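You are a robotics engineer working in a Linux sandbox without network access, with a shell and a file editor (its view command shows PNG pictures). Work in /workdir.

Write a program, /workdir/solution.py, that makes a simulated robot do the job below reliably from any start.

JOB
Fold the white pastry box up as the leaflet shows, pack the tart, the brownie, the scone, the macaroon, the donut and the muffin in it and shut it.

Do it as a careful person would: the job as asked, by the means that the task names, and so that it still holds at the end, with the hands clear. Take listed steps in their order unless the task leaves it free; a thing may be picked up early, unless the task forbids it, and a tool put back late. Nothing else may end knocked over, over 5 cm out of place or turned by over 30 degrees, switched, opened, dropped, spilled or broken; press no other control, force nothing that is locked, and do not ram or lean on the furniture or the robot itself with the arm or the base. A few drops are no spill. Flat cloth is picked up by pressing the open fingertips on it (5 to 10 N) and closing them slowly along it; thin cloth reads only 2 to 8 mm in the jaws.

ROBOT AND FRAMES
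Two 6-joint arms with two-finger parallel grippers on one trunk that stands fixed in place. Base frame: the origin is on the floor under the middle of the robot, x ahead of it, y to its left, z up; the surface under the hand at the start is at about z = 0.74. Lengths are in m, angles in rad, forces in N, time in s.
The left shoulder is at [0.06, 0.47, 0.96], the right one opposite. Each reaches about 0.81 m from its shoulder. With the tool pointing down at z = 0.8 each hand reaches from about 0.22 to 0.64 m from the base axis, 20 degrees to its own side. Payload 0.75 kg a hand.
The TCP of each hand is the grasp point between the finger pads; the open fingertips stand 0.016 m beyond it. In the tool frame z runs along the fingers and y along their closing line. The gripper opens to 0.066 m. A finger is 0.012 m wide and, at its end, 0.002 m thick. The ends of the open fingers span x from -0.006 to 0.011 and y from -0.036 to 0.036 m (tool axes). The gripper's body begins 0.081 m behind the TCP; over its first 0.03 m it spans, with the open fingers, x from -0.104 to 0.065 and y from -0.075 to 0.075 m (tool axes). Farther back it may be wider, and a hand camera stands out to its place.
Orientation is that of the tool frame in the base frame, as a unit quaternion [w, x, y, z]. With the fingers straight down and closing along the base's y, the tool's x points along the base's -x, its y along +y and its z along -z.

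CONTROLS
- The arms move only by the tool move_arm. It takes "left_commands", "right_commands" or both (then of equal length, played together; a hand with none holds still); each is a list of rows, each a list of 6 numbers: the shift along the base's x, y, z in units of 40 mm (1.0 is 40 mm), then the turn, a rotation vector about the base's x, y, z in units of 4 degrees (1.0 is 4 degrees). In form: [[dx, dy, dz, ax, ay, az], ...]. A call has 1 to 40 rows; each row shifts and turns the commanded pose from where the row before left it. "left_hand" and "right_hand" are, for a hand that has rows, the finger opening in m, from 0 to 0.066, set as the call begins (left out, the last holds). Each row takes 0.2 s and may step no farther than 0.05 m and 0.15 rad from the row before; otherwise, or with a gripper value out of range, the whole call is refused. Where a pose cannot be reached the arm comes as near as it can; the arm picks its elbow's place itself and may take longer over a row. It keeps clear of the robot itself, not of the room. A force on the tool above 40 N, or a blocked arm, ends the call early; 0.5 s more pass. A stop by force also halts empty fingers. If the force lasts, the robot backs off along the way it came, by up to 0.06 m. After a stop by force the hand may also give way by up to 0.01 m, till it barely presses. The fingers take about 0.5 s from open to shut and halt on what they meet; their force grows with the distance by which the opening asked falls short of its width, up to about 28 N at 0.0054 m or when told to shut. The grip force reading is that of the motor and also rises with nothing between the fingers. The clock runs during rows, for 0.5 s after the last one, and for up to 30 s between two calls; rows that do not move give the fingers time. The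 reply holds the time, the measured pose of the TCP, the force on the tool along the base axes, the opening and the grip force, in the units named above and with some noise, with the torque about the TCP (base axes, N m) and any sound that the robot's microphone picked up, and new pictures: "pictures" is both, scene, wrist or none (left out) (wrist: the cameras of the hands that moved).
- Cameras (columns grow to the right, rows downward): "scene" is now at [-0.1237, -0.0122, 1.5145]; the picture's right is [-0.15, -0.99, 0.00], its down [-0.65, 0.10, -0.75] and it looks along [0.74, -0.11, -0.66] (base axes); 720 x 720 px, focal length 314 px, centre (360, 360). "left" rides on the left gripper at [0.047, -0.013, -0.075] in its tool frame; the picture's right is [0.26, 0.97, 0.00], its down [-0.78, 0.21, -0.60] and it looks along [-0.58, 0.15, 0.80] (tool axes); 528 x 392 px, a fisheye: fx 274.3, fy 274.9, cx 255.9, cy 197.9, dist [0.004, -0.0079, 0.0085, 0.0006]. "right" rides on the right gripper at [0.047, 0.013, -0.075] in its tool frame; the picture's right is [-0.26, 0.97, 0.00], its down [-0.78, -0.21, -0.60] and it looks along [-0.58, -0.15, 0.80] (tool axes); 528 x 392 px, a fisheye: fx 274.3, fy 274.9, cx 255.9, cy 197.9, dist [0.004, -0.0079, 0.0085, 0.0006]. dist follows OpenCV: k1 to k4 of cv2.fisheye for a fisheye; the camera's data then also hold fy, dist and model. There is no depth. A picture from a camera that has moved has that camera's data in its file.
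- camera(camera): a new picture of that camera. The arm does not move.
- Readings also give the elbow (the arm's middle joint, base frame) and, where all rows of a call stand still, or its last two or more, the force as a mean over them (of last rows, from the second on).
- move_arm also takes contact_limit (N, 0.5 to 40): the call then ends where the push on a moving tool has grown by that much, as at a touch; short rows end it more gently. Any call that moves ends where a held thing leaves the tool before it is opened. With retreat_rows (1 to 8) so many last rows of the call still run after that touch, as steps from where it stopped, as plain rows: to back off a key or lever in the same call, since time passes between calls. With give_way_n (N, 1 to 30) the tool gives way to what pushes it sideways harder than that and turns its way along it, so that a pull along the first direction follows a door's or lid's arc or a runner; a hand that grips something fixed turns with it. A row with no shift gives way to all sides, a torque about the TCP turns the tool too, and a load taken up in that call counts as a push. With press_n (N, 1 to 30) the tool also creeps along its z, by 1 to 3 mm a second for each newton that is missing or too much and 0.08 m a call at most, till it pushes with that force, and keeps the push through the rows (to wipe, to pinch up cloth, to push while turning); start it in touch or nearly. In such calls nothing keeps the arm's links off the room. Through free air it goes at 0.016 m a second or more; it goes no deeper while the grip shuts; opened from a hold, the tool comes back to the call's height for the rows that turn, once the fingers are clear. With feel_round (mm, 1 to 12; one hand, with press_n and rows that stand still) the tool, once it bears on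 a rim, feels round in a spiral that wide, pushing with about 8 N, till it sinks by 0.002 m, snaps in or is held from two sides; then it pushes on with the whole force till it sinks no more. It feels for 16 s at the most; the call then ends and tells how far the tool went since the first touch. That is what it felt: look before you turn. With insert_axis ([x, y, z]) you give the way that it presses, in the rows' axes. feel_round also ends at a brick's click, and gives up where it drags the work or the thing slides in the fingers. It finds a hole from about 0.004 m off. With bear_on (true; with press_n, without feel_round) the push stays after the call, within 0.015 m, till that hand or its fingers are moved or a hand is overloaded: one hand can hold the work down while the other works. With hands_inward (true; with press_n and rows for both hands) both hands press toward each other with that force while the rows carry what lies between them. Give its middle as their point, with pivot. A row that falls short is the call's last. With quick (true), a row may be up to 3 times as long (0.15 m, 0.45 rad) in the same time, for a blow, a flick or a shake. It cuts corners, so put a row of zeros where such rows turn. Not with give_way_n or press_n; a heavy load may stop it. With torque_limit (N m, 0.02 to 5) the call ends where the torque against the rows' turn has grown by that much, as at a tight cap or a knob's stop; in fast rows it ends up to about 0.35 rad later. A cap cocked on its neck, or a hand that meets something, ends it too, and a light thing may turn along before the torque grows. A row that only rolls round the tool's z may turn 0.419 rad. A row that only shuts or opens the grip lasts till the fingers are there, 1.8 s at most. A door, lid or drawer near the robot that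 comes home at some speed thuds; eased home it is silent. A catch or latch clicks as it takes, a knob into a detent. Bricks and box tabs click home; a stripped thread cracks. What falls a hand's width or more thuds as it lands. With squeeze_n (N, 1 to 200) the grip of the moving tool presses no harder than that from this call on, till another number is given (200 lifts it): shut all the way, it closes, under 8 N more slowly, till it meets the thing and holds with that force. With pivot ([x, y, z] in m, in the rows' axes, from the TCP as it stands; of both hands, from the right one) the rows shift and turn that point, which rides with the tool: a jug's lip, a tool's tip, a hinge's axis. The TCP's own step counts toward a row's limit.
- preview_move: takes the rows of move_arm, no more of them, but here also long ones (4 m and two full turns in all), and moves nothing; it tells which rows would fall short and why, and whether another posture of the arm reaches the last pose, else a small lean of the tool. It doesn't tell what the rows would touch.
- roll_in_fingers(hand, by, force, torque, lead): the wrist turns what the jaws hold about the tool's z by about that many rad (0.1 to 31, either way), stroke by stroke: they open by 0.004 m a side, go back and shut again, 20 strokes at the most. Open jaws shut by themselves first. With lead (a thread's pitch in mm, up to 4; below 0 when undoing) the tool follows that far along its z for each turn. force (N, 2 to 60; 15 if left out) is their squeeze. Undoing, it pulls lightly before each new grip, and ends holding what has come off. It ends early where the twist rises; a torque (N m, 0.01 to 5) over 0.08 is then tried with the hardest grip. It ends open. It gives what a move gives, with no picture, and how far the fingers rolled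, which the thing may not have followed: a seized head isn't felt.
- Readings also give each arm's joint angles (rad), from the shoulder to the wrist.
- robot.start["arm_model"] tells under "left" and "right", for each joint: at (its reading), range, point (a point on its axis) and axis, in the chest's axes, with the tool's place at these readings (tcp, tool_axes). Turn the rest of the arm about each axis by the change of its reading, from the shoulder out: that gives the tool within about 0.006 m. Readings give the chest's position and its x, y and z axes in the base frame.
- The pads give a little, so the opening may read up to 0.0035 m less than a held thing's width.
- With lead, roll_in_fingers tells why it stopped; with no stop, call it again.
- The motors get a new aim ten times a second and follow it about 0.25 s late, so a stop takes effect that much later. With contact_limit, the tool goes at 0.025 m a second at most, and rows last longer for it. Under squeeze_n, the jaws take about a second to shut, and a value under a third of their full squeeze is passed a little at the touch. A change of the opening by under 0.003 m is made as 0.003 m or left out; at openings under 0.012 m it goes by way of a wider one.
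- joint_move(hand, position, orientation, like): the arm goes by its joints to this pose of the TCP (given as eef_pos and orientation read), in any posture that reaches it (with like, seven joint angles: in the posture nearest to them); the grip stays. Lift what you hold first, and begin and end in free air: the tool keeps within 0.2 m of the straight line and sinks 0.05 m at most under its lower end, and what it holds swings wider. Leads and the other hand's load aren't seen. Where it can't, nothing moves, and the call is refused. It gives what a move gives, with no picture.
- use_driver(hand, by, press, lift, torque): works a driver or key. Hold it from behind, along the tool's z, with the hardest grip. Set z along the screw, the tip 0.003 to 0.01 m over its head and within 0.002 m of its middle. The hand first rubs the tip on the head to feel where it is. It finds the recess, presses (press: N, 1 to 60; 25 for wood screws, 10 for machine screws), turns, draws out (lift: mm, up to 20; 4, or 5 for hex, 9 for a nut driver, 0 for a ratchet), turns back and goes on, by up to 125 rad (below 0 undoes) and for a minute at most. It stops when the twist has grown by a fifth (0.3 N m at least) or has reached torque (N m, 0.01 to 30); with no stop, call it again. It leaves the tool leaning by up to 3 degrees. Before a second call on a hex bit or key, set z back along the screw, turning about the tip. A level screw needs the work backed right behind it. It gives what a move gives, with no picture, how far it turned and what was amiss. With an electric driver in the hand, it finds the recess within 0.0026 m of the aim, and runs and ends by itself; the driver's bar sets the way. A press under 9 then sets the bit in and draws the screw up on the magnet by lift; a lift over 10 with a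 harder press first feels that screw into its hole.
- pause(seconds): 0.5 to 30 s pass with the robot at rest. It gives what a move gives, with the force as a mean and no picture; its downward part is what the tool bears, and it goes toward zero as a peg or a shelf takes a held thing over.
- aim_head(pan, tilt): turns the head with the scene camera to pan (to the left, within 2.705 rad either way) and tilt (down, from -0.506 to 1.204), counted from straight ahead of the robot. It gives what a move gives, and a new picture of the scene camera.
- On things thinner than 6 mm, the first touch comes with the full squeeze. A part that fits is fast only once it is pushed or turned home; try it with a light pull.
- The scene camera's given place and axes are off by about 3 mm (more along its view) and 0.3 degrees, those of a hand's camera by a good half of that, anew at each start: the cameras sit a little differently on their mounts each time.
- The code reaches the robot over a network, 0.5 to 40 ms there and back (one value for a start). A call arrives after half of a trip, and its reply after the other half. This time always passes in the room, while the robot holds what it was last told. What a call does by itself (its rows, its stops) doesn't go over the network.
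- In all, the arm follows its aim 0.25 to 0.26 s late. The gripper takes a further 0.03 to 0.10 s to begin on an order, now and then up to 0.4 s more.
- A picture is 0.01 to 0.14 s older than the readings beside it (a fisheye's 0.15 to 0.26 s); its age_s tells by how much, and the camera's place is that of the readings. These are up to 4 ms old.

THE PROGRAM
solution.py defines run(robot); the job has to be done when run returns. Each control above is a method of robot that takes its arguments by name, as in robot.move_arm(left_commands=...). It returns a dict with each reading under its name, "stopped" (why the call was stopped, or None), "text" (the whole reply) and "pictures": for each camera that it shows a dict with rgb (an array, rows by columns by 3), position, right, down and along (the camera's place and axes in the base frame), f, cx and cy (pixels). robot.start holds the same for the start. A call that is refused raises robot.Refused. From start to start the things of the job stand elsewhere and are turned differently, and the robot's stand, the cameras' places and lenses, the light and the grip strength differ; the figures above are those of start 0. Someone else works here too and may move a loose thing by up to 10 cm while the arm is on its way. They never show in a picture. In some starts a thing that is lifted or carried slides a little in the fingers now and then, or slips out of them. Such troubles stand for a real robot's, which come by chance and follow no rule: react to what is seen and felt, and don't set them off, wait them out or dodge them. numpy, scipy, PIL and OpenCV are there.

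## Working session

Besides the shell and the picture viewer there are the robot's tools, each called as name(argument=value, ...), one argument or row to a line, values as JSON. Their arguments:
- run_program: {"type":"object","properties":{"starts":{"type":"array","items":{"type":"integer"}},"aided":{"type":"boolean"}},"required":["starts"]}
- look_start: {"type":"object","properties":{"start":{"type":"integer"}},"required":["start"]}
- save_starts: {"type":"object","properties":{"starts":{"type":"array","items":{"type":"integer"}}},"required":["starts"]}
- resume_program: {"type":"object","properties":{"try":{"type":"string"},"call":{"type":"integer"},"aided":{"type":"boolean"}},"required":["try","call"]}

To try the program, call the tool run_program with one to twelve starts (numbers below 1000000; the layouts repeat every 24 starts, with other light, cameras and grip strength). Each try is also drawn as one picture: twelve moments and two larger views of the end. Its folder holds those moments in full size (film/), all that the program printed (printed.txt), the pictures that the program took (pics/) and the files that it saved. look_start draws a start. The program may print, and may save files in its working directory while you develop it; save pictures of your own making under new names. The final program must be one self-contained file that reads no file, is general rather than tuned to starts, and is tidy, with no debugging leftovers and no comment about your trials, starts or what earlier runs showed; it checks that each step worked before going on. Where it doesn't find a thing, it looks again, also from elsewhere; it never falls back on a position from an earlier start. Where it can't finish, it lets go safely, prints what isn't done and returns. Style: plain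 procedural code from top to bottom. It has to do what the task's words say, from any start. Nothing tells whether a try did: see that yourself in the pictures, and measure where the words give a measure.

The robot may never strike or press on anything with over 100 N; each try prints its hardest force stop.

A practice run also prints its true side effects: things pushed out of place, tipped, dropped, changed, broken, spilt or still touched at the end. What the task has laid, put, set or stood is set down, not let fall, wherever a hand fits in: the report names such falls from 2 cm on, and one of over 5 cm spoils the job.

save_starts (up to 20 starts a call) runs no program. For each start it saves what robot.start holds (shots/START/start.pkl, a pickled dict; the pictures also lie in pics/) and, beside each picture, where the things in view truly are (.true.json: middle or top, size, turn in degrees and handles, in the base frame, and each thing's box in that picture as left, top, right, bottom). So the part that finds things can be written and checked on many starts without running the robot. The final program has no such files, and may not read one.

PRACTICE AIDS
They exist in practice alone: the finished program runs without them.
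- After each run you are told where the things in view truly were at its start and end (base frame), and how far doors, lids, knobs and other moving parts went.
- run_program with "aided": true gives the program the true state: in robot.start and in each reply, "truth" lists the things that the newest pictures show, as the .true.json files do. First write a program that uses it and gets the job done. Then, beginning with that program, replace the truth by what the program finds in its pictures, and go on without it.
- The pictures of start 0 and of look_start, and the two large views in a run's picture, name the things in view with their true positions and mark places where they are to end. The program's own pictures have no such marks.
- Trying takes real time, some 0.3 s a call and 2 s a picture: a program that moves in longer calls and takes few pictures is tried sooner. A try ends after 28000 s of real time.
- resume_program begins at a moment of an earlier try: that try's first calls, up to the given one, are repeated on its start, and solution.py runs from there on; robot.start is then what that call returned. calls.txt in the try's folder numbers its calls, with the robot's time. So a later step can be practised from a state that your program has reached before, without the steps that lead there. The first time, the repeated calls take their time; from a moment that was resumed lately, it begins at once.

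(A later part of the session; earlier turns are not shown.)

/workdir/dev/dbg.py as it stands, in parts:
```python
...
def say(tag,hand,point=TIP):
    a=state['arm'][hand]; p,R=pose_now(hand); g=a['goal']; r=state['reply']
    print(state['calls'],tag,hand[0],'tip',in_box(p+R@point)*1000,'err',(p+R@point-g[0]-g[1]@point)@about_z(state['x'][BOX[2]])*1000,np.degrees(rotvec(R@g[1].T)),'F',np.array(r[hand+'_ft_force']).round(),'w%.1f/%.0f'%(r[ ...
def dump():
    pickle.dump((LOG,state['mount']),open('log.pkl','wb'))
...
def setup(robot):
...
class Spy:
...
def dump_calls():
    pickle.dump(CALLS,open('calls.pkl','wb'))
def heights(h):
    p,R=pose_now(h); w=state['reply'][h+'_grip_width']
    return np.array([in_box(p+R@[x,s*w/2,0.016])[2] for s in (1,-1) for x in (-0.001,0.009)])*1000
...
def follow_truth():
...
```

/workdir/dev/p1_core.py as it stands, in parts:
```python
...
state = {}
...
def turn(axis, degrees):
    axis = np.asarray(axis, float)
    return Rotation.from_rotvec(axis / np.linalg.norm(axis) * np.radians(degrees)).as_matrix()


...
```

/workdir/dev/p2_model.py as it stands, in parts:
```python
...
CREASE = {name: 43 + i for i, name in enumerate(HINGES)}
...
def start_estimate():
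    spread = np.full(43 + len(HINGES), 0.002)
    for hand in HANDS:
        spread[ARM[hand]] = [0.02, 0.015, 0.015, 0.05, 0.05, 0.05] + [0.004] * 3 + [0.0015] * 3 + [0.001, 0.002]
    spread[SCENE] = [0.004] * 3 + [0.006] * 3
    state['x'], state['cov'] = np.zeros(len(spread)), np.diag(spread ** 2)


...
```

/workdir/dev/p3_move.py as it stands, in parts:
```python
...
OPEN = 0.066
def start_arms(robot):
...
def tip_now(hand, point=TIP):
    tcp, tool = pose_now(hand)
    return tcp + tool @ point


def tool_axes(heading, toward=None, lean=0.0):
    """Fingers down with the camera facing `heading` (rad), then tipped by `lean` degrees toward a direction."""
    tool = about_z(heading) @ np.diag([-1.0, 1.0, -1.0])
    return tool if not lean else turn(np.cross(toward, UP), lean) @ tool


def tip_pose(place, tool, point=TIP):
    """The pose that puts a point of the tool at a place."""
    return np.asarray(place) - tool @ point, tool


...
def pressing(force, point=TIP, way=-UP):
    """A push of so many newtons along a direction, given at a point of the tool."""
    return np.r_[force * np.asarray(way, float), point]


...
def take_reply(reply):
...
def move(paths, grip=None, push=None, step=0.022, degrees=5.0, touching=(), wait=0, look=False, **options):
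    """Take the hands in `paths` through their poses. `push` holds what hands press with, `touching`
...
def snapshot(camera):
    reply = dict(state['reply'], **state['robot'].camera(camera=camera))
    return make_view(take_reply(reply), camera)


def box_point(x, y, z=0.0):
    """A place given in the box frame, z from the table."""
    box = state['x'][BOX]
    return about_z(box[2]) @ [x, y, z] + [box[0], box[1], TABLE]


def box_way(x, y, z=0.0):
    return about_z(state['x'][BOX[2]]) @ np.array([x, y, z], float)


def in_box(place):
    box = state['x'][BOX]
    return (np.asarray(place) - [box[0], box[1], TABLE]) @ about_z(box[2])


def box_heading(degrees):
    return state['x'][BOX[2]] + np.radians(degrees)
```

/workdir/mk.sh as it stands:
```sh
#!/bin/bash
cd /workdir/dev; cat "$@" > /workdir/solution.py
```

View /workdir/pics/m1.png

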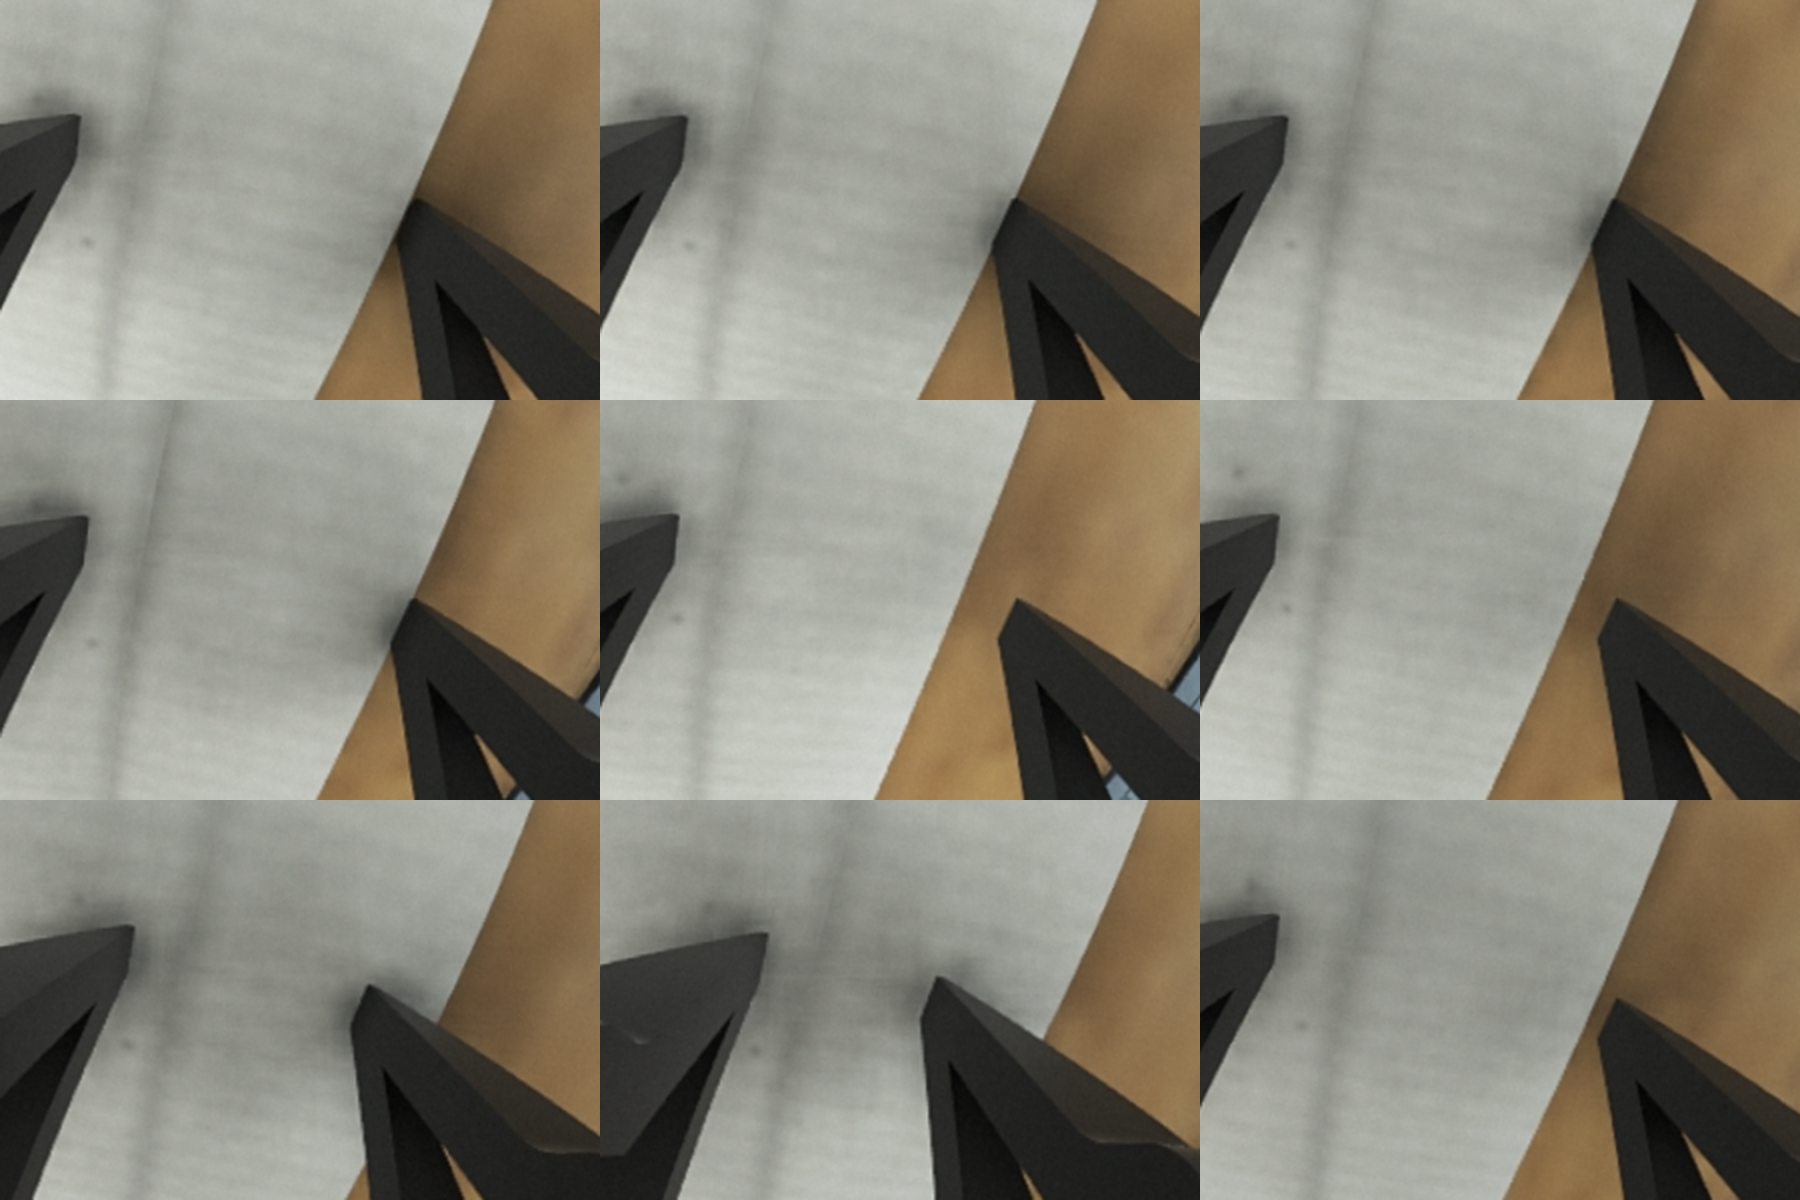

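```bash
cd /workdir
cat > dev/e7.py <<'EOF'
def run(robot):
    robot=Spy(robot)
    setup(robot); follow_truth()
    move({'right':[(np.array([0.3,-0.2,0.95]),tool_axes(0.5))]})
    h='left'
    for s,y in ((1,0.05),(-1,0.05)):
        inner=lambda w: np.array([0.004,-s*w/2,0.016])
        outer=lambda w: np.array([0.004,s*w/2,0.016])
        T=lambda a: turn(box_way(0,-s),a)@tool_axes(box_heading(-90))
        P=lambda x,z,a,pt: tip_pose(box_point(s*x,y,z),T(a),pt)
        W=lambda: state['reply'][h+'_grip_width']
        def show(tag,pt): say(tag+str(heights(h)[::2]),h,pt)
        move({h:[P(0.091,0.07,3,inner(OPEN)),P(0.091,0.01,3,inner(OPEN))]},grip={h:OPEN},squeeze_n=200)
        move({h:[P(0.091,0.0015,3,inner(OPEN))]},step=0.004,push={h:pressing(8,inner(OPEN))},wait=1); show('inner',inner(OPEN))
        zi=in_box(tip_now(h,inner(OPEN)))[2]
        move({h:[P(0.157,0.012,-3,outer(OPEN))]},step=0.004,wait=1)
        move({h:[P(0.157,0.0,-3,outer(OPEN))]},step=0.004,push={h:pressing(8,outer(OPEN))},wait=1,look=True); show('outer',outer(OPEN))
        zo=in_box(tip_now(h,outer(OPEN)))[2]
        a0=-np.degrees((zi-zo)/0.064)-0.3; print('level',a0)
        w=0.066
        move({h:[P(0.091,zi,a0,inner(w))]},degrees=1,push={h:pressing(18,inner(w/2))},wait=1); show('level',inner(w))
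        move({h:[P(0.091,zi,a0,inner(0.060))]},grip={h:0.045},squeeze_n=8,push={h:pressing(18,inner(w/2))},wait=5,look=True); w=W(); show('squeeze',inner(w))
        x=s*in_box(tip_now(h,inner(w)))[0]
        for a in (8,14,18,22,26,30,35):
            move({h:[P(x,zi,a,inner(w))]},degrees=2,push={h:pressing(18,inner(w))},look=True); show('tilt%d'%a,inner(W()))
            if state['reply'][h+'_finger_force']<3: break
        move({h:[P(x,zi+0.004,a,inner(W()))]},touching=[h],wait=1)
        move({h:[P(x,zi+0.004,a,inner(w))]},grip={h:OPEN},touching=[h],wait=2,look=True); show('open',inner(OPEN))
        for cyc,(sq,angles) in enumerate(((8,(4,8,12,16,20,25,30,35,40,45)),(8,(10,20,30,40)))):
            follow_truth()
            th=state['x'][CREASE['side+' if s>0 else 'side-']]
            if th<0.05: break
            x0=min(0.094,0.101+0.052*np.cos(th)-0.061)
            move({h:[P(x0,0.012,a,inner(OPEN)),P(x0,0.008,1,inner(OPEN))]},look=True,step=0.008); show('up',inner(OPEN))
            move({h:[P(x0,zi,0,inner(OPEN))]},step=0.004,push={h:pressing(15,inner(OPEN))},wait=1)
            move({h:[P(x0,zi,0,inner(0.060))]},grip={h:0.03},squeeze_n=sq,push={h:pressing(15,inner(w))},wait=5,look=True); w=W(); show('squeeze',inner(w))
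            x=s*in_box(tip_now(h,inner(w)))[0]
            for a in angles:
                move({h:[P(x,zi,a,inner(w))]},degrees=2,push={h:pressing(15,inner(w))},look=True); show('tilt%d'%a,inner(W()))
                if W()<0.035 or state['reply'][h+'_finger_force']<3: break
                w=W()
            move({h:[P(x-0.003,zi+0.004,a,inner(w))]},grip={h:OPEN},touching=[h],wait=2,look=True); show('open',inner(OPEN))
        move({h:[P(0.09,0.03,a,inner(OPEN)),P(0.095,0.09,0,inner(OPEN))]},look=True); show('up',inner(OPEN)); follow_truth()
    dump(); dump_calls(); print('.\n'*1300)
EOF
./mk.sh p1_core.py p2_model.py p3_move.py dbg.py e7.py
cat > last.sh <<'EOF'
#!/bin/bash
# usage: last.sh [first line] [last line] [width]
d=$(ls -d /workdir/runs/* | tail -1); grep -v '^\.\?$' $d/printed.txt | sed -n "${1:-1},${2:-400}p" | cut -c1-${3:-170}
EOF
chmod +x last.sh; sed -i "s/print('.\\\\n'\*1300)/print(' '*3500)/" dev/e7.py; ./mk.sh p1_core.py p2_model.py p3_move.py dbg.py e7.py; tail -1 solution.py
```

```text
    dump(); dump_calls(); print(' '*3500)
```

run_program(
  starts=[5],
  aided=true,
)

```text
start 5: the program ran to its end; ended at 93 s after 45 calls; force stops 0; side effects: none; picture: runs/015_start5/film.png
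truly, at the start (base frame, m): white pastry box middle [0.415, 0.226, 0.741], turned -4.0 degrees; tart middle [0.314, -0.241, 0.751], turned -155.0 degrees; white pastry box inside top [0.415, 0.227, 0.742], turned -4.0 degrees; brownie middle [0.333, -0.323, 0.751], turned -35.0 degrees; scone middle [0.337, -0.135, 0.753], turned -80.0 degrees; macaroon middle [0.547, -0.065, 0.754], turned -7.0 degrees; donut middle [0.428, -0.306, 0.75], turned 150.0 degrees; muffin middle [0.493, -0.182, 0.755], turned 65.0 degrees; white pastry box left front ear middle [0.28, 0.103, 0.741], turned to -0.0 degrees (shut 90.0, open 0.0); white pastry box front wall middle [0.406, 0.095, 0.741], turned to -0.0 degrees (shut 90.0, open 0.0); white pastry box wall top middle [0.405, 0.067, 0.741], turned to -0.0 degrees (shut 90.0, open 0.0); white pastry box inner wall middle [0.403, 0.039, 0.741], turned to -0.0 degrees (shut 90.0, open 0.0); white pastry box left side middle [0.288, 0.234, 0.741], turned to 0.0 degrees (shut 90.0, open 0.0); white pastry box right front ear middle [0.533, 0.086, 0.741], turned to -0.0 degrees (shut 90.0, open 0.0); white pastry box right side middle [0.542, 0.217, 0.741], turned to 0.0 degrees (shut 90.0, open 0.0); white pastry box left back ear middle [0.298, 0.364, 0.741], turned to 0.0 degrees (shut 90.0, open 0.0)
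truly, at the end (base frame, m): white pastry box middle [0.384, 0.229, 0.741], turned -5.0 degrees; tart middle [0.314, -0.241, 0.751], turned -155.0 degrees; white pastry box inside top [0.384, 0.23, 0.742], turned -5.0 degrees; brownie middle [0.333, -0.323, 0.751], turned -35.0 degrees; scone middle [0.337, -0.135, 0.753], turned -80.0 degrees; macaroon middle [0.547, -0.065, 0.754], turned -7.0 degrees; donut middle [0.428, -0.306, 0.75], turned 150.0 degrees; muffin middle [0.493, -0.182, 0.755], turned 65.0 degrees; white pastry box left side middle [0.257, 0.239, 0.741], turned to 0.4 degrees (shut 90.0, open 0.0); white pastry box left back ear middle [0.268, 0.369, 0.741], turned to 0.0 degrees (shut 90.0, open 0.0); white pastry box back wall middle [0.394, 0.359, 0.741], turned to 0.0 degrees (shut 90.0, open 0.0); white pastry box left front ear middle [0.247, 0.108, 0.741], turned to 0.1 degrees (shut 90.0, open 0.0); white pastry box left lid wing middle [0.287, 0.499, 0.741], turned to 0.0 degrees (shut 90.0, open 0.0); white pastry box front wall middle [0.373, 0.099, 0.741], turned to 0.0 degrees (shut 90.0, open 0.0); white pastry box wall top middle [0.371, 0.07, 0.741], turned to 0.0 degrees (shut 90.0, open 0.0); white pastry box lid middle [0.404, 0.486, 0.741], turned to -0.0 degrees (shut 90.0, open 0.0)
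truly, parts that move: white pastry box left front ear turns from 90 (shut) to 0 (open) degrees: -0 at the start, -0 to 0.1 on the way, 0.1 at the end; white pastry box front wall turns from 90 (shut) to 0 (open) degrees: -0 at the start, -0 to 0.1 on the way, 0 at the end; white pastry box wall top turns from 90 (shut) to 0 (open) degrees: -0 at the start, -0 to -0 on the way, 0 at the end; white pastry box inner wall turns from 90 (shut) to 0 (open) degrees: -0 at the start, -0 to -0 on the way, -0 at the end; white pastry box left side turns from 90 (shut) to 0 (open) degrees: 0 at the start, 0 to 0.4 on the way, 0.4 at the end; white pastry box right front ear turns from 90 (shut) to 0 (open) degrees: -0 at the start, -0 to -0 on the way, 0 at the end; white pastry box right side turns from 90 (shut) to 0 (open) degrees: 0 at the start, 0 to 31.4 on the way, 15.3 at the end; white pastry box left back ear turns from 90 (shut) to 0 (open) degrees: 0 at the start, 0 to 0 on the way, 0 at the end
```

```bash
cd /workdir && ./last.sh 10 | sed 's/err.*F/F/'
```

```text
10 inner[4.4 1.3] l tip [88.9 50.6  1.3] F [ 4. -1. 14.] w65.9/0 
12 outer[-1.2  2.8] l tip [155.3  51.1  -1.2] F [-3.  1. 11.] w65.3/0 BOX[0.415, 0.226, 0.741] -4 t0
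level -2.511810988418212
13 level[-1.6  1.4] l tip [89.2 51.2  1.4] F [ 7. -3. 15.] w65.6/0 
14 squeeze[-0.4  1.2] l tip [91.7 52.1  1.3] F [16. -6. 14.] w61.0/8 BOX[0.414, 0.226, 0.741] -4 t0 | +side=1
15 tilt8[9.8 1.6] l tip [91.3 52.2  1.6] F [11. -3. 14.] w60.8/8 BOX[0.414, 0.226, 0.741] -4 t0 | +side=12
16 tilt14[16.2  1.7] l tip [91.2 52.1  1.7] F [10. -2. 14.] w60.5/6 BOX[0.414, 0.226, 0.741] -4 t0 | +side=19
17 tilt18[15.3  1.9] l tip [93.2 51.9  1.9] F [-1.  1. 15.] w45.1/0 BOX[0.416, 0.226, 0.741] -4 t0 | +side=4
19 open[26.1  5.4] l tip [87.7 48.2  5.3] F [-9.  4.  2.] w65.9/0 BOX[0.411, 0.225, 0.741] -4 t0 | +side=4
20 up[8.7 7.5] l tip [90.7 48.6  7.5] F [-13.   5.   3.] w65.9/0 BOX[0.411, 0.225, 0.741] -4 t0 | +side=4
22 squeeze[1.7 1.4] l tip [90.  50.9  1.4] F [12. -5. 12.] w64.3/9 BOX[0.412, 0.225, 0.741] -4 t0 | +side=5
23 tilt4[6.2 1.7] l tip [90.  50.6  1.7] F [10. -4. 12.] w64.0/8 BOX[0.412, 0.225, 0.741] -4 t0 | +side=10
24 tilt8[10.6  1.6] l tip [90.  50.6  1.6] F [11. -4. 12.] w63.7/7 BOX[0.412, 0.225, 0.741] -4 t0 | +side=14
25 tilt12[15.   1.9] l tip [90.  50.7  1.9] F [11. -5. 11.] w63.2/6 BOX[0.412, 0.225, 0.741] -4 t0 | +side=19
26 tilt16[13.2  2.1] l tip [94.4 51.1  2.1] F [ 1. -0.  7.] w42.1/0 BOX[0.412, 0.225, 0.741] -4 t0 | +side=6
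27 open[23.2  5.2] l tip [86.1 49.5  5.2] F [-2.  1. -5.] w65.9/0 BOX[0.403, 0.226, 0.741] -4 t0 | +side=6
28 up[9.5 8.2] l tip [92.3 50.2  8.2] F [-12.   4.   2.] w65.9/0 BOX[0.403, 0.226, 0.741] -4 t0 | +side=6
30 squeeze[1.6 1.4] l tip [90.9 51.4  1.5] F [12. -4. 12.] w62.9/7 BOX[0.404, 0.226, 0.741] -4 t0 | +side=7
31 tilt10[12.9  2.1] l tip [90.8 51.2  2. ] F [10. -2. 13.] w62.4/5 BOX[0.404, 0.226, 0.741] -4 t0 | +side=19
32 tilt20[23.2  2.3] l tip [90.5 51.4  2.2] F [10. -3. 12.] w61.3/5 BOX[0.404, 0.226, 0.741] -4 t0 | +side=31
33 tilt30[24.2  3. ] l tip [92. 51.  3.] F [ 1. -1.  6.] w43.7/0 BOX[0.397, 0.227, 0.741] -4 t0 | +side=15
34 open[37.   4.6] l tip [84.8 48.7  4.6] F [-1.  2. -6.] w65.9/0 BOX[0.39, 0.227, 0.741] -4 t0 | +side=15
35 up[90.  90.1] l tip [95.3 48.9 90.1] F [-13.   5.  -1.] w65.9/0 BOX[0.39, 0.227, 0.741] -4 t0 | +side=15
37 inner[3.3 6.9] l tip [-92.4  50.2   3.3] F [-1.  1. 16.] w65.3/0 
39 outer[3.3 0.2] l tip [-159.2   51.6    0.2] F [ 2. -2.  4.] w65.9/0 BOX[0.39, 0.228, 0.741] -4 t0
level -2.9969651484412787
40 level[ 3.3 -0. ] l tip [-93.1  51.1   3.3] F [-3.  3. 13.] w65.9/0 
41 squeeze[3.1 0.3] l tip [-95.1  51.5   3.1] F [-5.  1. 11.] w57.0/5 BOX[0.389, 0.228, 0.741] -4 t0
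42 tilt8[ 3.5 10. ] l tip [-101.7   53.4    3.5] F [-3.  3. 11.] w46.7/1 BOX[0.384, 0.229, 0.741] -5 t0
44 open[ 6.  15.3] l tip [-92.   51.4   6. ] F [ 6. -4. -5.] w65.9/0 BOX[0.384, 0.229, 0.741] -5 t0
45 up[87.5 87.9] l tip [-95.4  51.2  87.6] F [ 6. -6. -4.] w65.9/0 BOX[0.384, 0.229, 0.741] -5 t0
                                                                                                                                                                          
```

```bash
cd /workdir && cat > dev/e7.py <<'EOF'
def run(robot):
    robot=Spy(robot)
    setup(robot); follow_truth()
    move({'right':[(np.array([0.3,-0.2,0.95]),tool_axes(0.5))]})
    h='left'
    for s,y,name,cx,L in ((1,0.05,'side+',0.101,0.052),(1,0.27,'wing+',0.0975,0.043)):
        inner=lambda w: np.array([0.004,-s*w/2,0.016])
        outer=lambda w: np.array([0.004,s*w/2,0.016])
        T=lambda a: turn(box_way(0,-s),a)@tool_axes(box_heading(-90))
        P=lambda x,z,a,pt: tip_pose(box_point(s*x,y,z),T(a),pt)
        W=lambda: state['reply'][h+'_grip_width']
        def show(tag,pt): say(tag+str(heights(h)[::2]),h,pt)
        x0=cx+L+0.005-OPEN
        move({h:[P(x0,0.07,3,inner(OPEN)),P(x0,0.01,3,inner(OPEN))]},grip={h:OPEN},squeeze_n=200)
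        move({h:[P(x0,0.0015,3,inner(OPEN))]},step=0.004,push={h:pressing(8,inner(OPEN))},wait=1); show('inner',inner(OPEN))
        zi=in_box(tip_now(h,inner(OPEN)))[2]
        move({h:[P(x0+OPEN,0.012,-3,outer(OPEN))]},step=0.004,wait=1)
        move({h:[P(x0+OPEN,0.0,-3,outer(OPEN))]},step=0.004,push={h:pressing(8,outer(OPEN))},wait=1,look=True); show('outer',outer(OPEN))
        zo=in_box(tip_now(h,outer(OPEN)))[2]
        a0=-np.degrees((zi-zo)/0.064)-0.3; print('level',a0)
        for cyc,(sq,angles) in enumerate(((14,(10,18,26,34,42,50)),(14,(10,20,30,40,50)),(14,(10,20,30,40)))):
            w=OPEN
            if cyc:
                follow_truth()
                th=state['x'][CREASE[name]]
                x0=min(cx-0.006,cx+L*np.cos(th)-0.061)
                move({h:[P(x0,0.012,a,inner(OPEN)),P(x0,0.008,a0,inner(OPEN))]},look=True,step=0.008); show('up',inner(OPEN))
            move({h:[P(x0,zi,a0,inner(w))]},degrees=1,step=0.004,push={h:pressing(20,inner(w/2))},wait=1); show('level',inner(w))
            move({h:[P(x0,zi,a0,inner(0.060))]},grip={h:0.0 if cyc else 0.045},squeeze_n=sq,push={h:pressing(20,inner(w/2))},wait=7,look=True); w=W(); show('squeeze',inner(w))
            x=s*in_box(tip_now(h,inner(w)))[0]
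            for a in angles:
                move({h:[P(x,zi,a,inner(w))]},degrees=2,push={h:pressing(20,inner(w))},look=True); show('tilt%d'%a,inner(W()))
                if state['reply'][h+'_finger_force']<3: break
                w=W()
            w=W()
            move({h:[P(x,zi+0.005,a,inner(w))]},touching=[h],wait=1)
            move({h:[P(x,zi+0.007,a,inner(OPEN))]},grip={h:OPEN},touching=[h],wait=2,look=True); show('open',inner(OPEN))
        move({h:[P(0.09,0.03,a,inner(OPEN)),P(0.095,0.09,0,inner(OPEN))]},look=True); show('up',inner(OPEN)); follow_truth()
    dump(); dump_calls(); print(' '*3500)
EOF
./mk.sh p1_core.py p2_model.py p3_move.py dbg.py e7.py
```

```text
(no output)
```

run_program(
  starts=[29],
  aided=true,
)

```text
start 29: the program ran to its end; ended at 127 s after 64 calls; force stops 1, the hardest at 48 N; side effects: tart box right dust is still touched; picture: runs/016_start29/film.png
truly, at the start (base frame, m): white pastry box middle [0.415, 0.226, 0.741], turned -4.0 degrees; tart middle [0.314, -0.241, 0.751], turned -155.0 degrees; white pastry box inside top [0.415, 0.227, 0.742], turned -4.0 degrees; brownie middle [0.333, -0.323, 0.751], turned -35.0 degrees; scone middle [0.337, -0.135, 0.753], turned -80.0 degrees; macaroon middle [0.547, -0.065, 0.754], turned -7.0 degrees; donut middle [0.428, -0.306, 0.75], turned 150.0 degrees; muffin middle [0.493, -0.182, 0.755], turned 65.0 degrees; white pastry box left front ear middle [0.28, 0.103, 0.741], turned to -0.0 degrees (shut 90.0, open 0.0); white pastry box inner wall middle [0.403, 0.039, 0.741], turned to -0.0 degrees (shut 90.0, open 0.0); white pastry box wall top middle [0.405, 0.067, 0.741], turned to -0.0 degrees (shut 90.0, open 0.0); white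 pastry box front wall middle [0.406, 0.095, 0.741], turned to -0.0 degrees (shut 90.0, open 0.0); white pastry box left side middle [0.288, 0.234, 0.741], turned to 0.0 degrees (shut 90.0, open 0.0); white pastry box right front ear middle [0.533, 0.086, 0.741], turned to -0.0 degrees (shut 90.0, open 0.0); white pastry box right side middle [0.542, 0.217, 0.741], turned to 0.0 degrees (shut 90.0, open 0.0); white pastry box left back ear middle [0.298, 0.364, 0.741], turned to 0.0 degrees (shut 90.0, open 0.0)
truly, at the end (base frame, m): white pastry box middle [0.319, 0.22, 0.741], turned 3.0 degrees; tart middle [0.314, -0.241, 0.751], turned -155.0 degrees; white pastry box inside top [0.319, 0.221, 0.742], turned 3.0 degrees; brownie middle [0.333, -0.323, 0.751], turned -35.0 degrees; scone middle [0.337, -0.135, 0.753], turned -80.0 degrees; macaroon middle [0.547, -0.065, 0.754], turned -7.0 degrees; donut middle [0.428, -0.306, 0.75], turned 150.0 degrees; muffin middle [0.493, -0.182, 0.755], turned 65.0 degrees; white pastry box right lid wing middle [0.423, 0.488, 0.741], turned to -0.0 degrees (shut 90.0, open 0.0); white pastry box right back ear middle [0.431, 0.357, 0.759], turned to -0.0 degrees (shut 90.0, open 0.0); white pastry box lid middle [0.304, 0.477, 0.741], turned to 0.0 degrees (shut 90.0, open 0.0); white pastry box lid flap middle [0.298, 0.6, 0.741], turned to 0.1 degrees (shut 90.0, open 0.0); white pastry box back wall middle [0.312, 0.351, 0.741], turned to -0.0 degrees (shut 90.0, open 0.0); white pastry box left lid wing middle [0.186, 0.475, 0.741], turned to 0.3 degrees (shut 90.0, open 0.0); white pastry box right side middle [0.438, 0.227, 0.759], turned to 44.7 degrees (shut 90.0, open 0.0); white pastry box left back ear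 middle [0.185, 0.343, 0.741], turned to 0.1 degrees (shut 90.0, open 0.0)
truly, parts that move: white pastry box left front ear turns from 90 (shut) to 0 (open) degrees: -0 at the start, -0 to -0 on the way, -0 at the end; white pastry box inner wall turns from 90 (shut) to 0 (open) degrees: -0 at the start, -0 to -0 on the way, -0 at the end; white pastry box wall top turns from 90 (shut) to 0 (open) degrees: -0 at the start, -0 to -0 on the way, -0 at the end; white pastry box front wall turns from 90 (shut) to 0 (open) degrees: -0 at the start, -0 to 0.1 on the way, 0 at the end; white pastry box left side turns from 90 (shut) to 0 (open) degrees: 0 at the start, 0 to 0 on the way, 0 at the end; white pastry box right front ear turns from 90 (shut) to 0 (open) degrees: -0 at the start, -0 to -0 on the way, -0 at the end; white pastry box right side turns from 90 (shut) to 0 (open) degrees: 0 at the start, 0 to 94.3 on the way, 44.7 at the end; white pastry box left back ear turns from 90 (shut) to 0 (open) degrees: 0 at the start, 0 to 0.1 on the way, 0.1 at the end
```

```bash
cd /workdir && ./last.sh 10 | sed 's/err.*F/F/'
```

```text
10 inner[4.  1.2] l tip [89.6 51.   1.2] F [ 8. -1. 14.] w65.9/0 
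12 outer[-0.8  3. ] l tip [157.5  51.5  -0.8] F [ 1. -1. 10.] w65.5/0 BOX[0.415, 0.226, 0.741] -4 t0
level -2.059165622812805
13 level[-1.2  1.2] l tip [91.7 51.5  1.2] F [ 6. -2. 15.] w65.5/0 
14 squeeze[-0.4  1.3] l tip [93.9 51.9  1.3] F [15. -4. 13.] w59.6/12 BOX[0.415, 0.226, 0.741] -4 t0
15 tilt10[11.6  1.5] l tip [93.5 52.2  1.5] F [ 9. -2. 15.] w59.2/12 BOX[0.415, 0.226, 0.741] -4 t0 | +side=14
16 tilt18[15.1  1.9] l tip [95.7 52.1  1.9] F [ 0.  0. 12.] w44.8/0 BOX[0.415, 0.226, 0.741] -4 t0 | +side=4
18 open[28.6  8.5] l tip [93.6 48.3  8.4] F [-10.   3.   2.] w65.5/0 BOX[0.413, 0.226, 0.741] -4 t0 | +side=4
19 up[4.5 7.3] l tip [92.  49.8  7.3] F [-12.   4.   2.] w65.5/0 BOX[0.413, 0.226, 0.741] -4 t0 | +side=4
20 level[-1.1  1.1] l tip [90.7 50.9  1.1] F [11. -5. 20.] w65.1/0 
21 squeeze[-0.7  1.3] l tip [91.1 50.9  1.3] F [12. -5. 16.] w61.4/13 BOX[0.412, 0.226, 0.741] -4 t0 | +side=4
22 tilt10[10.7  1.7] l tip [95.2 52.   1.7] F [ 8. -2. 10.] w50.7/5 BOX[0.406, 0.227, 0.741] -4 t0 | +side=14
23 tilt20[19.3  2.7] l tip [91.8 52.2  2.6] F [13. -3. 13.] w48.5/13 BOX[0.401, 0.227, 0.741] -4 t0 | +side=23
24 tilt30[26.8  3.2] l tip [89.5 51.9  3.1] F [12. -3. 12.] w48.1/13 BOX[0.399, 0.227, 0.741] -4 t0 | +side=32
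25 tilt40[33.3  3.4] l tip [86.6 51.5  3.4] F [10. -0. 16.] w47.7/12 BOX[0.397, 0.227, 0.741] -3 t0 | +side=42
26 tilt50[39.5  3.7] l tip [86.  51.8  3.7] F [ 8. -0. 20.] w47.7/13 BOX[0.397, 0.227, 0.741] -3 t0 | +side=52
28 open[56.3  6.8] l tip [86.1 49.8  6.7] F [-2.  0. -7.] w65.9/0 BOX[0.396, 0.227, 0.741] -3 t0 | +side=23
29 up[5.3 7.7] l tip [87.2 49.4  7.6] F [-12.   4.   2.] w65.9/0 BOX[0.396, 0.227, 0.741] -3 t0 | +side=23
30 level[-0.9  1.6] l tip [87.2 50.5  1.7] F [-4. -1. 20.] w64.4/0 
31 squeeze[0.  1.4] l tip [95.6 51.4  1.4] F [ 2. -2. 17.] w42.2/5 BOX[0.395, 0.226, 0.741] -3 t0 | +side=40
32 tilt10[4.9 2. ] l tip [101.3  51.1   2. ] F [ 2. -2. 11.] w17.8/3 BOX[0.396, 0.226, 0.741] -3 t0 | +side=76
34 open[20.2  8.9] l tip [96.7 49.1  8.9] F [-10.   3.   3.] w65.9/0 BOX[0.385, 0.227, 0.741] -4 t0 | +side=45
35 up[89.6 89.6] l tip [96.8 49.9 89.6] F [-11.   4.   0.] w65.9/0 BOX[0.385, 0.227, 0.741] -4 t0 | +side=45
37 inner[ 3.2 -0.1] l tip [ 77.8 270.7  -0.1] F [-4.  0.  6.] w65.9/0 
39 outer[-2.3  1.4] l tip [144.5 268.6  -2.3] F [-1.  0.  8.] w65.9/0 BOX[0.385, 0.227, 0.741] -4 t0 | +side=45
level -2.2707762437047734
40 level[-2.6 -0.1] l tip [ 78.8 269.2  -0.1] F [ 7. -1. 15.] w65.9/0 
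41 squeeze[-2.2 -0.2] l tip [ 79.3 269.3  -0.2] F [13. -0. 12.] w63.3/12 BOX[0.385, 0.227, 0.741] -4 t0 | +side=45
42 tilt10[ 7.2 -0. ] l tip [ 80.8 269.6  -0. ] F [ 2.  0. 17.] w45.5/1 BOX[0.386, 0.227, 0.741] -4 t0 | +side=45
44 open[19.3  7.7] l tip [ 79.4 269.7   7.7] F [-10.   0.   2.] w65.9/0 BOX[0.384, 0.227, 0.741] -3 t0 | +side=45
45 up[5.4 8.2] l tip [ 78.8 271.    8.2] F [-10.  -1.   3.] w65.9/0 BOX[0.384, 0.227, 0.741] -3 t0 | +side=45
46 level[-0.8  1.6] l tip [ 80.1 270.3   1.6] F [ 1.  1. 20.] w64.8/0 
47 squeeze[-0.4  0.2] l tip [100.9 270.4   0.2] F [ 6.  0. 12.] w22.6/2 BOX[0.369, 0.225, 0.741] -2 t0 | +side=45
48 tilt10[-0.2 -0.2] l tip [106.2 269.9  -0.2] F [ 4.  1. 16.] w0.0/26 BOX[0.367, 0.225, 0.741] -2 t0 | +side=45
49 tilt20[0.3 0.3] l tip [ 98.5 269.4   0.3] F [13.  1.  8.] w0.0/26 BOX[0.362, 0.224, 0.741] -2 t0 | +side=45
  !! 50 ["left hand out of reach, approached as far as the arm can: row 5 (row 5: the arm can't take that pose from this posture; short by 0.003 m and 0.017 rad"]
50 tilt30[0.6 0.6] l tip [ 95.6 271.9   0.8] F [ 7. -1.  6.] w0.0/25 BOX[0.361, 0.225, 0.741] -2 t0 | +side=45
  !! 51 ['left hand out of reach, approached as far as the arm can: row 1 (row 1: joint 6 at its end (1 is at the shoulder); short by 0.008 m and 0.0 rad)']
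51 tilt40[0. 0.] l tip [ 93.8 272.3   0.1] F [9. 0. 9.] w0.0/26 BOX[0.36, 0.225, 0.741] -2 t0 | +side=45
  !! 52 ['left hand out of reach, approached as far as the arm can: row 1 (row 1: joint 6 at its end (1 is at the shoulder); short by 0.01 m and 0.017 rad)']
52 tilt50[-0.1 -0.1] l tip [ 93.4 272.4  -0. ] F [11. -3. 12.] w0.0/26 BOX[0.36, 0.225, 0.741] -2 t0 | +side=45
  !! 53 ['left hand out of reach, approached as far as the arm can: row 1 (row 1: joint 6 at its end (1 is at the shoulder); short by 0.01 m and 0.052 rad)']
  !! 54 ['left hand out of reach, approached as far as the arm can: row 1 (row 1: joint 6 at its end (1 is at the shoulder); short by 0.008 m and 0.087 rad)']
54 open[29.6 -0. ] l tip [ 71.6 273.6  -1.1] F [ 8. -3. 25.] w61.1/0 BOX[0.346, 0.224, 0.741] 0 t0 | +side=45
  !! 55 ['left hand out of reach, approached as far as the arm can: row 1 (row 1: joint 6 at its end (1 is at the shoulder); short by 0.01 m and 0.052 rad)']
55 up[29.8  0. ] l tip [123.8 272.2  -1. ] F [10. -4. 23.] w61.4/0 BOX[0.346, 0.224, 0.741] 0 t0 | +side=45
  !! 56 ['stopped in row 8 (left hand): the force on the tool passed its limit at 48 N (the readings are from after the stop); the commanded pose is now the mea']
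56 level[29.2  1. ] l tip [120.5 271.2   1. ] F [2. 0. 6.] w65.9/0 
57 squeeze[-0.4  0. ] l tip [100.4 270.9   0.1] F [-2.  1. 22.] w21.1/12 BOX[0.331, 0.22, 0.741] 2 t0 | +side=45
58 tilt10[0.2 0.2] l tip [102.  270.9   0.2] F [-4. -0. 25.] w0.0/26 BOX[0.332, 0.22, 0.741] 2 t0 | +side=45
59 tilt20[0.6 0.6] l tip [100.5 271.8   0.6] F [12.  2. 12.] w0.0/26 BOX[0.332, 0.22, 0.741] 2 t0 | +side=45
  !! 60 ["left hand out of reach, approached as far as the arm can: row 3 (row 3: the arm can't take that pose from this posture; short by 0.004 m and 0.017 rad"]
60 tilt30[2.3 2.3] l tip [100.  272.8   2.4] F [10. -0. 11.] w0.0/26 BOX[0.331, 0.22, 0.741] 2 t0 | +side=45
  !! 61 ["left hand out of reach, approached as far as the arm can: row 1 (row 1: the arm can't take that pose from this posture; short by 0.01 m and 0.017 rad)"]
61 tilt40[2.3 2.3] l tip [ 99.9 272.9   2.4] F [10. -0. 12.] w0.0/26 BOX[0.331, 0.22, 0.741] 2 t0 | +side=45
  !! 62 ["left hand out of reach, approached as far as the arm can: row 1 (row 1: the arm can't take that pose from this posture; short by 0.006 m and 0.07 rad)"]
  !! 63 ["left hand out of reach, approached as far as the arm can: row 1 (row 1: the arm can't take that pose from this posture; short by 0.012 m and 0.087 rad"]
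63 open[30.   2.7] l tip [ 80.5 275.5   1.8] F [10.  0. 25.] w61.1/0 BOX[0.32, 0.22, 0.741] 3 t0 | +side=45
  !! 64 ['left hand out of reach, approached as far as the arm can: row 1 (row 1: joint 6 at its end (1 is at the shoulder); short by 0.012 m and 0.087 rad)']
64 up[30.   2.3] l tip [ 79.7 275.9   1.6] F [13. -0. 18.] w62.2/0 BOX[0.319, 0.22, 0.741] 3 t0 | +side=45
                                                                                                                                                                          
```

```bash
cd /workdir
cat > dev/e8.py <<'EOF'
def run(robot):
    start_estimate(); start_arms(robot); state['calls']=0
    move({'right':[(np.array([0.3,-0.35,1.0]),tool_axes(0.3))]})
    robot.aim_head(pan=0.0,tilt=0.75)
    for k,(hd,lean,w) in enumerate(((0,-70,OPEN),(-90,-70,OPEN),(-90,-70,0.0),(-175,-70,0.0))):
        T=tool_axes(np.radians(hd))
        T=turn([1,0,0],-75)@T
        q=state['arm']['left']['q']
        p=np.array([0.22,-0.08,1.22])
        w_,x_,y_,z_=np.roll(Rotation.from_matrix(T).as_quat(),1)
        try:
            take_reply(robot.joint_move(hand='left',position=p.tolist(),orientation=[w_,x_,y_,z_]))
            robot.move_arm(left_commands=[[0]*6]*3,left_hand=w)
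            v=snapshot('scene'); pickle.dump(v,open('v%d.pkl'%k,'wb'))
        except Exception as e: print(e)
    print(robot.start['arm_model']['left'])
EOF
./mk.sh p1_core.py p2_model.py p3_move.py dbg.py e8.py
```

```text
(no output)
```

run_program(
  starts=[4],
  aided=true,
)

```text
start 4: the program ran to its end; ended at 15 s after 14 calls; force stops 0; side effects: none; picture: runs/017_start4/film.png
truly, at the start (base frame, m): white pastry box middle [0.429, 0.092, 0.741], turned 12.0 degrees; tart middle [0.271, -0.248, 0.751], turned -119.0 degrees; white pastry box inside top [0.428, 0.093, 0.742], turned 12.0 degrees; brownie middle [0.589, -0.189, 0.751], turned 77.0 degrees; scone middle [0.312, -0.168, 0.753], turned -68.0 degrees; macaroon middle [0.545, -0.302, 0.754], turned 117.0 degrees; donut middle [0.438, -0.232, 0.75], turned -126.0 degrees; muffin middle [0.416, -0.403, 0.755], turned 168.0 degrees; white pastry box left side middle [0.304, 0.066, 0.741], turned to 0.0 degrees (shut 90.0, open 0.0); white pastry box left front ear middle [0.331, -0.062, 0.741], turned to -0.0 degrees (shut 90.0, open 0.0); white pastry box inner wall middle [0.467, -0.091, 0.741], turned to -0.0 degrees (shut 90.0, open 0.0); white pastry box wall top middle [0.461, -0.064, 0.741], turned to -0.0 degrees (shut 90.0, open 0.0); white pastry box front wall middle [0.455, -0.036, 0.741], turned to -0.0 degrees (shut 90.0, open 0.0); white pastry box left back ear middle [0.278, 0.194, 0.741], turned to 0.0 degrees (shut 90.0, open 0.0); white pastry box back wall middle [0.402, 0.22, 0.741], turned to -0.0 degrees (shut 90.0, open 0.0); white pastry box right side middle [0.553, 0.118, 0.741], turned to 0.0 degrees (shut 90.0, open 0.0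)
truly, at the end (base frame, m): white pastry box middle [0.429, 0.092, 0.741], turned 12.0 degrees; tart middle [0.271, -0.248, 0.751], turned -119.0 degrees; white pastry box inside top [0.428, 0.093, 0.742], turned 12.0 degrees; brownie middle [0.589, -0.189, 0.751], turned 77.0 degrees; scone middle [0.312, -0.168, 0.753], turned -68.0 degrees; macaroon middle [0.545, -0.302, 0.754], turned 117.0 degrees; donut middle [0.438, -0.232, 0.75], turned -126.0 degrees; muffin middle [0.416, -0.403, 0.755], turned 168.0 degrees; white pastry box left front ear middle [0.331, -0.062, 0.741], turned to -0.0 degrees (shut 90.0, open 0.0); white pastry box inner wall middle [0.467, -0.091, 0.741], turned to -0.0 degrees (shut 90.0, open 0.0); white pastry box wall top middle [0.461, -0.064, 0.741], turned to -0.0 degrees (shut 90.0, open 0.0); white pastry box front wall middle [0.455, -0.036, 0.741], turned to -0.0 degrees (shut 90.0, open 0.0)
truly, parts that move: white pastry box left side turns from 90 (shut) to 0 (open) degrees: 0 at the start, 0 to 0 on the way, 0 at the end; white pastry box left front ear turns from 90 (shut) to 0 (open) degrees: -0 at the start, -0 to -0 on the way, -0 at the end; white pastry box inner wall turns from 90 (shut) to 0 (open) degrees: -0 at the start, -0 to -0 on the way, -0 at the end; white pastry box wall top turns from 90 (shut) to 0 (open) degrees: -0 at the start, -0 to -0 on the way, -0 at the end; white pastry box front wall turns from 90 (shut) to 0 (open) degrees: -0 at the start, -0 to -0 on the way, -0 at the end; white pastry box left back ear turns from 90 (shut) to 0 (open) degrees: 0 at the start, 0 to 0 on the way, 0 at the end; white pastry box back wall turns from 90 (shut) to 0 (open) degrees: -0 at the start,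 -0 to -0 on the way, -0 at the end; white pastry box right side turns from 90 (shut) to 0 (open) degrees: 0 at the start, 0 to 0 on the way, 0 at the end
  !! 3 ['taken']
  !! 5 ['taken']
  !! 7 ['taken']
  !! 9 ['taken']
{'at': [1.10636, 0.66724, 0.0, 0.57456, 0.0014, 1.91393, 1.10532], 'range': [[-3.05433, 3.05433], [-1.81514, 1.22173], [0.0, 0.0], [0.03491, 3.10669], [-3.05433, 3.05433], [-1.8326, 2.19911], [-3.05433, 3.05433]], 'point': [[0.06, 0.47, -0.0481], [0.06, 0.47, 0.0], [0.06, 0.47, 0.0], [0.1641, 0.2622, 0.1988], [0.2489, 0.093, 0.2634], [0.2913, 0.0084, 0.2957], [0.2905, 0.0096, 0.191]], 'axis': [[0.0, 0.0, -1.0], [0.894, 0.448, 0.0], [0.0, 0.0, 0.0], [0.894, 0.448, 0.0], [-0.424, 0.8461, -0.323], [0.8943, 0.4475, -0.0014], [0.0076, -0.0121, 0.9999]], 'slides': [False, False, False, False, False, False, False], 'tcp': [0.2899, 0.0108, 0.096], 'tool_axes': [[-1.0, 0.0007, 0.0068], [0.0007, 0.9999, 0.0121], [-0.0068, 0.0121, -0.9999]]}
```

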